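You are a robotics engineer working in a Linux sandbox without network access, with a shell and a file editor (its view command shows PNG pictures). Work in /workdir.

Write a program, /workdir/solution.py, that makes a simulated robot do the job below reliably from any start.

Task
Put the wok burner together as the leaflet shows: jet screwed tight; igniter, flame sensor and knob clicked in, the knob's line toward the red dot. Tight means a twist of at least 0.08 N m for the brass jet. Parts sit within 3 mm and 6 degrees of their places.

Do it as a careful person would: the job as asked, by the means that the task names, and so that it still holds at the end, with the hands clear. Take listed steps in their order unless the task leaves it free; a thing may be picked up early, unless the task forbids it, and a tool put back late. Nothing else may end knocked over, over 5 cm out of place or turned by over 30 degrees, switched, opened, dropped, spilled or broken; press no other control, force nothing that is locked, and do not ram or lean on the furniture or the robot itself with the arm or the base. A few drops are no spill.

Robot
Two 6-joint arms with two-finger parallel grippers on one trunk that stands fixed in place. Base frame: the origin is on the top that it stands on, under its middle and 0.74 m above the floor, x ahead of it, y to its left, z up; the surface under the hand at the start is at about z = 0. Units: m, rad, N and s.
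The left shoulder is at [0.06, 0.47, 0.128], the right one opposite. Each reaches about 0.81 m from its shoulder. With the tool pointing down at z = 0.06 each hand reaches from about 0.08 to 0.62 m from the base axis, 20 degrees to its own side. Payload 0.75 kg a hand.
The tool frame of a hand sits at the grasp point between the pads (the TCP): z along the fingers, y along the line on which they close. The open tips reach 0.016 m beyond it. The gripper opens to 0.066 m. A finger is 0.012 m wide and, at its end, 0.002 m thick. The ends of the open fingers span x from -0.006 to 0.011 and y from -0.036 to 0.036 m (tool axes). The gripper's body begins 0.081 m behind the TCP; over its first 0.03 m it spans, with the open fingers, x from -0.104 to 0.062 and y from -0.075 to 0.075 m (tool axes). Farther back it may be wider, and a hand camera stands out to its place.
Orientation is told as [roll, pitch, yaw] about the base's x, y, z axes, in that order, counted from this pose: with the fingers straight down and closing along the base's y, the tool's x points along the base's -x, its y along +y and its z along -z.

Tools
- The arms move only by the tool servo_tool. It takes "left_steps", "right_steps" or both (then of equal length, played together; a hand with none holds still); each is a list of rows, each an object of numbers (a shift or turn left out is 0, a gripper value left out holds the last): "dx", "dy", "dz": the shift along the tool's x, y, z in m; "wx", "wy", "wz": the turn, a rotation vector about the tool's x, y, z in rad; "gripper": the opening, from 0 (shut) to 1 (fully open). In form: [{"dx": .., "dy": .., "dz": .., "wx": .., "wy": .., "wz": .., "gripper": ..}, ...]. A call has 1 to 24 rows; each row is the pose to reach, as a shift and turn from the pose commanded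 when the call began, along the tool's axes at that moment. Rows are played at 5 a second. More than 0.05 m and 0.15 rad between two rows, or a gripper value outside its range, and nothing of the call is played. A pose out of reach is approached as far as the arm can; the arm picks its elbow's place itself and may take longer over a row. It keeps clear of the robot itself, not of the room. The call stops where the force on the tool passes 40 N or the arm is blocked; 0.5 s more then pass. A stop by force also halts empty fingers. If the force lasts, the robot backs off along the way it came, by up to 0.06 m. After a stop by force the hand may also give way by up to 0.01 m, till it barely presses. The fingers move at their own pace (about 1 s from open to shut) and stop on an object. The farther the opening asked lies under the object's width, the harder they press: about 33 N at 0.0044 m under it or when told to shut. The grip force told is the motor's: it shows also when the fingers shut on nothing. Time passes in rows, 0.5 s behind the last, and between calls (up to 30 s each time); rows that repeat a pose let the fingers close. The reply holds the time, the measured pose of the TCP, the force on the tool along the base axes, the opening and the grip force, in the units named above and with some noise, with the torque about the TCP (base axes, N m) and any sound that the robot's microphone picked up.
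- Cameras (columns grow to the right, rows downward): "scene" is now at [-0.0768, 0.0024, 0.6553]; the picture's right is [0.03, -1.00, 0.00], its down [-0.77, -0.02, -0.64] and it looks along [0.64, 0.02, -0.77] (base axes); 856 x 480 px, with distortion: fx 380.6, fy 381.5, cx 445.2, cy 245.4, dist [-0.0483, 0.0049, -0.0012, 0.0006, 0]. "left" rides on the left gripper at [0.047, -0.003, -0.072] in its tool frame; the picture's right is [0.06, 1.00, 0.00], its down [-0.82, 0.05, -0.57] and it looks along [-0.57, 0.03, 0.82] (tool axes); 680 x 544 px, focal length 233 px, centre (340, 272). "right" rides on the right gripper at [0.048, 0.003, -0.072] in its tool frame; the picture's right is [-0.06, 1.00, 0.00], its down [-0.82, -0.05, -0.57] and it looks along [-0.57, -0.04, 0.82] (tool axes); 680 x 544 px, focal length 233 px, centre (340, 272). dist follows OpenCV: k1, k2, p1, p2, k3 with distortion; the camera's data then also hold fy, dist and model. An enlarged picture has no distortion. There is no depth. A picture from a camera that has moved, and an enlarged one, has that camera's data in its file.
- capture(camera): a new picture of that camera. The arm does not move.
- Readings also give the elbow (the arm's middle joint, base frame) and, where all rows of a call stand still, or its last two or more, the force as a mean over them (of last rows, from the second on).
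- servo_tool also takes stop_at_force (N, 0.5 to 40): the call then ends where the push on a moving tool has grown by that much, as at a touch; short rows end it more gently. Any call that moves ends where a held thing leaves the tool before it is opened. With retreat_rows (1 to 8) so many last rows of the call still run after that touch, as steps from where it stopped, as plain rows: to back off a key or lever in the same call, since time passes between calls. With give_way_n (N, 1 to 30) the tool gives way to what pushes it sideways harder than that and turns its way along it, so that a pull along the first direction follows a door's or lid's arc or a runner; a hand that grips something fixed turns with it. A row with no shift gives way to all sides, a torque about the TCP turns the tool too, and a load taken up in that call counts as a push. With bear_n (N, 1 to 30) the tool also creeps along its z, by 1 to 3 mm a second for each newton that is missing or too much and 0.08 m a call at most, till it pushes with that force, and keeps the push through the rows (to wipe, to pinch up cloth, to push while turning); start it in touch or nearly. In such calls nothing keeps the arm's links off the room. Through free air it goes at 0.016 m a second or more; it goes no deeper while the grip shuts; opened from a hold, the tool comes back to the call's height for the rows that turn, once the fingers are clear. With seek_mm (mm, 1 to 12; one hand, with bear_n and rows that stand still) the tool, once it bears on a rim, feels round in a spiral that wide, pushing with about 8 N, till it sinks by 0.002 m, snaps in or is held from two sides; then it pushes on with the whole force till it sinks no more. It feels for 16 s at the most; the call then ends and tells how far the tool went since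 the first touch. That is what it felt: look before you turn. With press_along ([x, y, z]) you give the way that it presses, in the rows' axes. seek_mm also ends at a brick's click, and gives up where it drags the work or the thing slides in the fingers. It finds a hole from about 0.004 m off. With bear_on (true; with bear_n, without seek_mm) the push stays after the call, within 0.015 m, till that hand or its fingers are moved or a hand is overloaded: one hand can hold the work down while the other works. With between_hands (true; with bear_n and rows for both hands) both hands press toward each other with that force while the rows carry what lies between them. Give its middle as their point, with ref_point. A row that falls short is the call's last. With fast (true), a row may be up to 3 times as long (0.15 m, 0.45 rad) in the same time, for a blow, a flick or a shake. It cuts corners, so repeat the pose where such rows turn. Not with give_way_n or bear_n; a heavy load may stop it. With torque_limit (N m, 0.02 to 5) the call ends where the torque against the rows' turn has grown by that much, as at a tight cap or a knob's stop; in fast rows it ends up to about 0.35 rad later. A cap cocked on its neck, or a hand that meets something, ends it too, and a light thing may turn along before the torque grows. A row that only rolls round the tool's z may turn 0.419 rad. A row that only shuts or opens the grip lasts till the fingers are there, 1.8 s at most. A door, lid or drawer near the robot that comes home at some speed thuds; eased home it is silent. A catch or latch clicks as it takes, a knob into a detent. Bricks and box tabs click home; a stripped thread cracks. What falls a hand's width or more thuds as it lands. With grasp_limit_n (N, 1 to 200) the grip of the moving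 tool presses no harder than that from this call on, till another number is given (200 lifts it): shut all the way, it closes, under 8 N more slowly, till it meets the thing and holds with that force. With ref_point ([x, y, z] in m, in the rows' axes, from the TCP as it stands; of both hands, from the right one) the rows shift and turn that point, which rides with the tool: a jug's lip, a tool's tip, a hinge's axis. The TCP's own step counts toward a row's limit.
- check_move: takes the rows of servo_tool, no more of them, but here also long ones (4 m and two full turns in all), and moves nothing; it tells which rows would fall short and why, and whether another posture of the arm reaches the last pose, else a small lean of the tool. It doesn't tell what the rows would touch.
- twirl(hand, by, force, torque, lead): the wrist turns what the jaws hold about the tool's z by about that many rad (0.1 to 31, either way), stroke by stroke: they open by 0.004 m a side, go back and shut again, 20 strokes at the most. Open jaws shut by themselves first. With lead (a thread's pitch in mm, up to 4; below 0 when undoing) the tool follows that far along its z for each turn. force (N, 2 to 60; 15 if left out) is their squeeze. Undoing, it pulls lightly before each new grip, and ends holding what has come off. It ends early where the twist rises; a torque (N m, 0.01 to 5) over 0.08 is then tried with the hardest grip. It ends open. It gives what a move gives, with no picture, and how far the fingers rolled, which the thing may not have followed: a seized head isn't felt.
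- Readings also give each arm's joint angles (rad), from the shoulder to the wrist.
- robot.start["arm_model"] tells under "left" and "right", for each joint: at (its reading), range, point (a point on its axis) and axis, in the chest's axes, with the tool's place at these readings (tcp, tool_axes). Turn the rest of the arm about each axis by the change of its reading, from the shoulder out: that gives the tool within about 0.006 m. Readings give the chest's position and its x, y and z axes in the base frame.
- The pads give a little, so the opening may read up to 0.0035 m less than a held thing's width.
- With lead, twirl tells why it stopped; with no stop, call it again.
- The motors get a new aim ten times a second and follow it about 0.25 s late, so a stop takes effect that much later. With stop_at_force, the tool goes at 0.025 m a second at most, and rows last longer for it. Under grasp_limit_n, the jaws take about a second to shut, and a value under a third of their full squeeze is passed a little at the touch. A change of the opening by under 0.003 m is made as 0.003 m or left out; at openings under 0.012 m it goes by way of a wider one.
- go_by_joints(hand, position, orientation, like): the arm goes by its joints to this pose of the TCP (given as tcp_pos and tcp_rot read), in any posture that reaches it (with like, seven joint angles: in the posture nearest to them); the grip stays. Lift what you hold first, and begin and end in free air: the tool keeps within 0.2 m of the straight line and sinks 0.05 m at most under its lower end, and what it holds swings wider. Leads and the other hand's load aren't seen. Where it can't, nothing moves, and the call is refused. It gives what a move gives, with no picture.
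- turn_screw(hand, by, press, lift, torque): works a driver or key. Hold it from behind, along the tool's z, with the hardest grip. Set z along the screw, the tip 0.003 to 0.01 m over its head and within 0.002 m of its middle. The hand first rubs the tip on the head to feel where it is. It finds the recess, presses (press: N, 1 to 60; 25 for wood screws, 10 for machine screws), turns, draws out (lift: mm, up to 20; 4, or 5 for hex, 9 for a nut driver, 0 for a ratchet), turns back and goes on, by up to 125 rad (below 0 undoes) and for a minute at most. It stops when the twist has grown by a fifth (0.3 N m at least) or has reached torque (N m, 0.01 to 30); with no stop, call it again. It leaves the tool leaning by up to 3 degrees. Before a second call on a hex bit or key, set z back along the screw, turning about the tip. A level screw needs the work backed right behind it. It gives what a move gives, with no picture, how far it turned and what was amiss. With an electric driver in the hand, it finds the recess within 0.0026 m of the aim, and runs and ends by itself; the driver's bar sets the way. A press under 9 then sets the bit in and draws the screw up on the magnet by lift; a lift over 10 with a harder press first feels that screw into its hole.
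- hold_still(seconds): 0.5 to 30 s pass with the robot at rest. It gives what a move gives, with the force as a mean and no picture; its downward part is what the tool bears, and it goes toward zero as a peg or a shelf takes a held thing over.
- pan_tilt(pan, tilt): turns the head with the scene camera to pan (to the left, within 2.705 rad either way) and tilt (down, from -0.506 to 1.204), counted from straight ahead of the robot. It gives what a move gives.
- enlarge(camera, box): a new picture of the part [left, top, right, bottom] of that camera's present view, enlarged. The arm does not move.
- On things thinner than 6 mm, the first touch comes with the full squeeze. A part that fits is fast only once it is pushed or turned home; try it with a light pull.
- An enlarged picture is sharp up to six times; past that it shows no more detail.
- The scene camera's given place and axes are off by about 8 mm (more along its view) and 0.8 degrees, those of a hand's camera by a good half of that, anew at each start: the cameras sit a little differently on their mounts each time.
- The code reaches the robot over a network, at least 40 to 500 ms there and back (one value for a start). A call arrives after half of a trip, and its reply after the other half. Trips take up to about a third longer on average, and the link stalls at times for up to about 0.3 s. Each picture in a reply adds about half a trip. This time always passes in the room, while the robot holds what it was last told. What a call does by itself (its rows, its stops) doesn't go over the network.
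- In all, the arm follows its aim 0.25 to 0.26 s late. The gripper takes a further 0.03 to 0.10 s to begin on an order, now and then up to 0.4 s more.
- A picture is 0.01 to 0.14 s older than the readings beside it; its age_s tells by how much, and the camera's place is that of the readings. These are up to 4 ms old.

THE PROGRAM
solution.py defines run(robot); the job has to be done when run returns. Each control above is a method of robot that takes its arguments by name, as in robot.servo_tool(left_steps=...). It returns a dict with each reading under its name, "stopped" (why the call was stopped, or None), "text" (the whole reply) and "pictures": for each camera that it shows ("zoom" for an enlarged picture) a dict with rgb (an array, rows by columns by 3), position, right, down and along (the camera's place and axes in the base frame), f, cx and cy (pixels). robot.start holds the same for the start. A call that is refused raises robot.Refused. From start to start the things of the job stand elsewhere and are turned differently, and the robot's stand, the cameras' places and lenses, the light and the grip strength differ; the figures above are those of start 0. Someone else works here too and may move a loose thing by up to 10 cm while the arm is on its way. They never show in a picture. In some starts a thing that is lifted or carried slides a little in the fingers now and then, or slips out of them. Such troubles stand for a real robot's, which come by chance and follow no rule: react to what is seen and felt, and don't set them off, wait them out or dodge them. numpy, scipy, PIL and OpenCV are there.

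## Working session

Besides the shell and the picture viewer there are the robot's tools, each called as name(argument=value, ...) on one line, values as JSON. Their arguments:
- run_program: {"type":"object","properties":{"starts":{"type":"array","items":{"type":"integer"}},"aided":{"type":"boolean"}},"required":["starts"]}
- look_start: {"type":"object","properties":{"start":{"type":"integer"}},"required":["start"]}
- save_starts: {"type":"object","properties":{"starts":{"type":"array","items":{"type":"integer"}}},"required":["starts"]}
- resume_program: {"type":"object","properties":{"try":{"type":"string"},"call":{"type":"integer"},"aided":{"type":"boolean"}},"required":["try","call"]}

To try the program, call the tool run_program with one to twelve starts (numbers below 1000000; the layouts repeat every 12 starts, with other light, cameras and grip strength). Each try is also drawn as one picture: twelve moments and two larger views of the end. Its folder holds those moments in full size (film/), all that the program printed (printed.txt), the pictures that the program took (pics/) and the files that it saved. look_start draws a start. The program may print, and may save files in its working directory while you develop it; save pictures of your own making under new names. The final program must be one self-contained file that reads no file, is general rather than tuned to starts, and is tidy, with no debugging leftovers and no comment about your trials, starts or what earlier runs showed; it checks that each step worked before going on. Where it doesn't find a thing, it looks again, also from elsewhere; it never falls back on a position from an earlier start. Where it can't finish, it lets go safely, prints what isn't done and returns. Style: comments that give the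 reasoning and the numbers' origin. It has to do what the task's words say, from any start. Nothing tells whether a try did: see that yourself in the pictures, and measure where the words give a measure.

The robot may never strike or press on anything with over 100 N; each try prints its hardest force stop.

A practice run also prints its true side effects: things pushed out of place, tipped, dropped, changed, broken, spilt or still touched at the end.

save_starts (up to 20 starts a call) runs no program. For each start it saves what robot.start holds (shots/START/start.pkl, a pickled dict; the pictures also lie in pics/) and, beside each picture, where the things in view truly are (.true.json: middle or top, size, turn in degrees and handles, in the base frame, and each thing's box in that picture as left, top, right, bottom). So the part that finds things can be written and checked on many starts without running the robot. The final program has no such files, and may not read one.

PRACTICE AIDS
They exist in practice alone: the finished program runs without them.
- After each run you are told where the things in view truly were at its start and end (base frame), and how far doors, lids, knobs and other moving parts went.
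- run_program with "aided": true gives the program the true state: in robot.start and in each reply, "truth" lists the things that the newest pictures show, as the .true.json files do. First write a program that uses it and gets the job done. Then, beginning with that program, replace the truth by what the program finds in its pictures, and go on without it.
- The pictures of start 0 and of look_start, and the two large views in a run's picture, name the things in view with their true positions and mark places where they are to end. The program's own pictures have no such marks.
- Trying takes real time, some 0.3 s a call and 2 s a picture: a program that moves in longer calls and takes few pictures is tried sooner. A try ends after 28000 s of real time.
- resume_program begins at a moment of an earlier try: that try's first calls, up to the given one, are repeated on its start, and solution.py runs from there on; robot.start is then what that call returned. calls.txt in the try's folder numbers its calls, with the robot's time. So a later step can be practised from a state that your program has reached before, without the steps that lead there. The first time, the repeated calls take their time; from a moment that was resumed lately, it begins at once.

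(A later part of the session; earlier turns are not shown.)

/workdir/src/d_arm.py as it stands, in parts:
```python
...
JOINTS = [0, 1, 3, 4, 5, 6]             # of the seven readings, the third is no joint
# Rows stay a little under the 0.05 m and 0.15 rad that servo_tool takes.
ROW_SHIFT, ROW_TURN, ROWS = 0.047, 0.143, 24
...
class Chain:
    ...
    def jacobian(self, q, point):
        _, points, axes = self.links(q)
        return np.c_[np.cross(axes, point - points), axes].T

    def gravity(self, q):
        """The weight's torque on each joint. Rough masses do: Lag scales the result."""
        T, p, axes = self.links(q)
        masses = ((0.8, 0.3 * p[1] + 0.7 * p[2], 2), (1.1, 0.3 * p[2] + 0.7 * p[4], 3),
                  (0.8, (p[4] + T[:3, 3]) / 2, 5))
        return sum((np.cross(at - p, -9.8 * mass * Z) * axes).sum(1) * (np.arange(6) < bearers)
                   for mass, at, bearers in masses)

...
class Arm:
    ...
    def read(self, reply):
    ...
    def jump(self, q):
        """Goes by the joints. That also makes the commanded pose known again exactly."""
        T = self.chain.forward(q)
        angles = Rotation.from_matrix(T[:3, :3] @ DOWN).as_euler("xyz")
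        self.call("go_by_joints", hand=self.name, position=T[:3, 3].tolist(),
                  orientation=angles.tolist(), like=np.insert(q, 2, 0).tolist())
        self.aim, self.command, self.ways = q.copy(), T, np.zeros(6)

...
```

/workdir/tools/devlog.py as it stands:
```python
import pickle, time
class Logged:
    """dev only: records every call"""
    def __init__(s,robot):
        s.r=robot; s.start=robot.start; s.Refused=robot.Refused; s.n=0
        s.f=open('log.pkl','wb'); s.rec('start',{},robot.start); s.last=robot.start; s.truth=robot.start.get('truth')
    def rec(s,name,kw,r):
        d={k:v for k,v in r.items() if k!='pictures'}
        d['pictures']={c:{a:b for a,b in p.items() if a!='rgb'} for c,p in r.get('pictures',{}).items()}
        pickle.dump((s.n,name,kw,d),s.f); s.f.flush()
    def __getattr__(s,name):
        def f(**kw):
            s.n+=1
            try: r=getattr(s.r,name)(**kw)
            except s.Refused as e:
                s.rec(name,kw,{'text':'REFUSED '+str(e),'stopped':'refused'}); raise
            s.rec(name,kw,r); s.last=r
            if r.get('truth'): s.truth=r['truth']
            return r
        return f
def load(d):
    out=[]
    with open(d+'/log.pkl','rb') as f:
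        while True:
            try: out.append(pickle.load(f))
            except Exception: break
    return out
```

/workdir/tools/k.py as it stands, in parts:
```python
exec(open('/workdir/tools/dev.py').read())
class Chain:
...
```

```bash
cd /workdir && cat > /tmp/q2.py <<'E'
exec(open('/workdir/tools/dev.py').read())
L=load('runs/010_start120')
class R: pass
r=R(); r.start=L[0][3]; a=Arm(r,'left')
rows=[l for l in open('runs/010_start120/out.txt') if l.startswith('  ')]
D=np.array([[float(x) for x in l.split(']')[0].replace('[','').split()] for l in rows])
calls=[d for n,name,kw,d in L if name in('servo_tool','go_by_joints')][-len(D):]
out=[]
for d,e in zip(calls,D):
    a.read(d); J=a.chain.jacobian(a.q,np.array(d['left_tcp_pos'])); tau=J.T@np.r_[d['left_ft_force'],d['left_torque']]; out.append(tau)
    print(e,tau.round(2),d['left_ft_force'],a.chain.gravity(a.q).round(1)[1:5])
out=np.array(out)
for j in range(6): print(j,np.polyfit(D[:,j]/1000,out[:,j],1),np.corrcoef(D[:,j],out[:,j])[0,1])
E
python3 /tmp/q2.py | tail -50
```

```text
[  1.9 -11.2  -2.   -1.3  -6.5   3.2] [-0.11 -1.08 -0.34 -0.06  0.39 -0.03] [-0.5, 1.1, 2.4] [9.4 4.8 0.  0.2]
[  2.  -11.1  -1.9  -1.2  -6.4   3.3] [ 0.08 -0.89  0.02  0.06  0.6   0.04] [-1.5, 1.7, 1.9] [9.4 4.8 0.  0.2]
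[ 1.4 -2.  -4.6  0.2  5.1  2.7] [-0.05 -1.99 -1.75 -0.16 -0.68 -0.04] [1.2, -1.5, 3.6] [9.4 4.8 0.  0.2]
[ 0.3 -4.4 -0.3  2.5  1.2  1.3] [-0.09 -1.87 -1.64 -0.17 -0.71 -0.04] [1.1, -1.2, 3.1] [9.5 4.7 0.  0.1]
[-0.  -7.1  3.8  3.7 -2.3  1.5] [ 0.09 -1.5  -1.08 -0.07 -0.39 -0.04] [0.0, -0.2, 2.3] [9.5 4.7 0.  0.1]
[ 1.6 -4.5 -2.2  0.5  2.3  3.8] [-0.45 -2.34 -2.04 -0.22 -0.65  0.  ] [2.1, -1.7, 4.5] [ 9.5  4.7 -0.   0.1]
[ 0.9 -7.7  3.4  0.6 -3.5  3.5] [-0.68 -1.88 -1.58 -0.35 -0.56 -0.04] [2.0, -0.6, 3.3] [ 9.6  4.7 -0.   0.1]
[ 1.1 -3.  -1.7  2.8  6.2  3.7] [-0.14 -1.62 -1.6  -0.15 -0.73 -0.05] [1.5, -1.8, 2.7] [ 9.6  4.6 -0.   0. ]
[ 0.8 -5.  -0.7  3.2  2.6  4.1] [-0.75 -1.69 -1.5  -0.34 -0.58 -0.02] [2.2, -0.8, 2.9] [ 9.6  4.6 -0.   0. ]
[ 1.5 -7.   2.5  2.5  1.5 -2.5] [-0.51 -2.01 -1.51 -0.26 -0.4   0.01] [1.4, -0.5, 3.6] [ 9.6  4.6 -0.  -0. ]
[ 4.  -5.3  1.5 -0.1  2.8  1.2] [-0.04 -1.27 -1.17 -0.07 -0.55  0.01] [0.7, -1.2, 1.9] [ 9.6  4.5 -0.  -0. ]
[ -0.2 -10.9   4.6   4.8  -2.9  -3.6] [-0.31 -1.28 -0.17 -0.21  0.34 -0.02] [-0.8, 2.9, 2.2] [ 9.7  4.5 -0.  -0.1]
[ -2.9 -20.4  -5.2  -3.3 -10.9  -7.2] [0.34 1.23 2.68 0.17 1.87 0.02] [-4.4, 6.7, -1.4] [ 9.7  4.5 -0.  -0.1]
[ -5.1 -30.7  -9.4   0.2  -5.2 -10.2] [-0.27  1.46  1.3  -0.07  0.58  0.05] [-0.3, 1.5, -2.2] [ 9.7  4.5 -0.  -0. ]
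[ -3.6 -41.2 -14.6  -4.7  -1.5  -8.6] [0.19 2.28 1.35 0.13 0.18 0.03] [-0.2, -0.5, -4.0] [ 9.7  4.5 -0.  -0. ]
[ -1.6 -49.7  -8.   -3.6  -8.6  -0.5] [-0.13  1.79 -0.12 -0.   -0.84  0.01] [3.1, -4.7, -3.2] [ 9.7  4.6 -0.  -0. ]
[ -5.1 -46.9 -14.2   1.1  -6.5  -5.7] [0.32 2.24 1.22 0.2  0.09 0.02] [-0.1, -1.1, -3.9] [ 9.7  4.6 -0.   0. ]
[ -4.  -46.6 -10.6  -1.7  -4.4  -5.5] [ 0.37  1.04 -1.01  0.2  -1.23  0.03] [3.5, -7.0, -1.5] [ 9.7  4.6 -0.   0. ]
[ -4.1 -42.2 -18.7  -1.5   0.7  -4.9] [ 0.24  1.77 -0.02  0.17 -0.73  0.03] [2.5, -4.8, -2.8] [9.6 4.7 0.  0.1]
[ -2.9 -47.9  -9.9  -3.8  -9.4  -3.4] [0.11 2.27 1.15 0.14 0.04 0.05] [0.6, -1.4, -3.8] [9.6 4.7 0.  0.1]
[ -3.1 -47.9  -8.9  -3.6  -7.4  -4.1] [0.45 2.47 1.8  0.26 0.4  0.05] [-1.4, 0.4, -4.6] [9.6 4.7 0.  0.1]
[ -3.6 -48.5  -9.7  -1.6  -8.7  -4. ] [0.08 2.7  1.42 0.18 0.05 0.06] [0.7, -1.4, -4.6] [9.6 4.7 0.  0.1]
[ -1.4 -45.2 -15.9  -5.1  -4.4  -2.4] [0.42 2.1  0.97 0.25 0.01 0.02] [0.6, -2.2, -3.2] [9.5 4.8 0.  0.1]
[ -3.8 -47.9  -7.    0.7  -9.3  -4.7] [-0.14  0.94 -0.75  0.03 -0.97  0.02] [4.2, -5.2, -0.6] [9.5 4.8 0.  0.2]
[  2.2 -36.8  -2.4   0.6   2.3   0.3] [ 0.22 -0.82 -3.86 -0.1  -3.17 -0.05] [8.7, -12.3, 2.6] [9.5 4.8 0.  0.2]
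[  1.3 -27.2  -2.1   2.4   4.3  -1.2] [ 0.07 -1.48 -3.36 -0.1  -2.46 -0.02] [6.1, -8.6, 3.1] [9.5 4.8 0.  0.2]
[  0.7 -17.4   4.    3.6   1.2  -1.7] [-0.23 -1.69 -2.51 -0.2  -1.59 -0.05] [3.9, -4.7, 3.1] [9.5 4.8 0.  0.1]
[ 2.8 -6.2 -1.7  0.9  3.4 -0.5] [ 0.05 -1.16 -0.99 -0.1  -0.48 -0.01] [0.3, -0.6, 1.7] [9.5 4.7 0.  0.1]
[ 2.3 -6.  -2.5  2.6  1.9 -0.4] [-0.35 -1.52 -1.4  -0.25 -0.49 -0.03] [1.7, -1.3, 3.0] [9.5 4.7 0.  0.1]
[ 2.9 -6.6  0.2  2.3  0.4  0.6] [-0.41 -0.83 -0.54 -0.24 -0.24 -0.04] [0.5, 0.8, 1.0] [ 9.5  4.7 -0.   0.1]
[ 2.6 -4.8 -1.5  2.9  5.1 -0.2] [-0.33 -2.04 -1.79 -0.21 -0.7  -0.03] [1.6, -1.3, 3.5] [ 9.5  4.7 -0.   0.1]
[ 3.3 -3.5 -1.9  2.3  4.1  1.1] [-0.21 -2.28 -1.93 -0.16 -0.71 -0.04] [1.4, -1.4, 3.9] [ 9.6  4.6 -0.   0. ]
[ 0.8 -4.2 -6.4  3.7  7.  -0.6] [ 0.46 -2.18 -1.78  0.08 -0.56 -0.05] [0.2, -2.0, 3.9] [ 9.6  4.6 -0.   0. ]
[ 3.  -5.8 -3.9  0.3  3.7  2.7] [-0.17 -1.48 -0.77 -0.15 -0.09 -0.04] [-0.1, 1.0, 2.4] [ 9.6  4.6 -0.  -0. ]
[ -4.  -17.7 -12.2  -2.5  -4.6  -5.2] [0.18 0.88 2.35 0.14 1.76 0.04] [-4.1, 6.3, -1.0] [ 9.6  4.6 -0.  -0. ]
[ -4.5 -27.9  -8.9   0.4  -8.3  -6.8] [0.18 2.19 3.06 0.13 1.67 0.05] [-4.2, 6.2, -3.8] [ 9.6  4.6 -0.   0. ]
[ -2.7 -37.5 -11.   -2.1  -8.6  -5.1] [0.47 2.23 1.69 0.27 0.52 0.02] [-1.4, 0.5, -3.8] [ 9.7  4.6 -0.   0. ]
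[ -2.8 -49.   -4.3  -2.7 -14.2  -6. ] [0.15 2.3  1.47 0.16 0.24 0.05] [-0.4, -0.1, -4.1] [ 9.7  4.6 -0.   0. ]
[ -3.9 -44.  -15.4  -2.2  -3.2  -7.5] [ 0.24  3.02  1.22  0.19 -0.26  0.04] [1.3, -3.0, -5.2] [9.6 4.7 0.  0.1]
[ -2.7 -43.4 -17.1  -3.7  -2.7  -6.9] [0.29 2.74 1.39 0.22 0.05 0.03] [0.5, -1.8, -4.6] [9.6 4.7 0.  0.1]
[ -4.7 -49.6  -7.4   0.2 -13.   -9.3] [0.45 2.87 1.97 0.33 0.43 0.04] [-1.1, 0.0, -5.1] [9.6 4.7 0.  0.1]
[ -2.6 -48.6 -10.7  -2.5  -9.3  -5.4] [0.62 2.77 1.73 0.33 0.35 0.02] [-0.7, -1.1, -4.6] [9.6 4.7 0.  0.1]
[ -1.4 -46.2 -12.   -4.4  -4.3  -3.2] [ 0.15  2.71  1.25  0.17 -0.04  0.02] [1.3, -2.3, -4.3] [9.5 4.8 0.  0.1]
[ -1.5 -48.6  -8.5  -5.1 -10.8  -3.6] [0.34 3.13 2.07 0.26 0.39 0.07] [-0.7, -0.3, -5.6] [9.5 4.8 0.  0.2]
0 [-59.71  -0.01] -0.582357885981386
1 [-73.4   -1.05] -0.7231625105246307
2 [-133.08    0.22] -0.3059042549217881
3 [-43.53  -0.04] -0.6150213204292853
4 [-197.09   -0.45] -0.7877608906798392
5 [-4.22  0.  ] -0.6031057775282168
```

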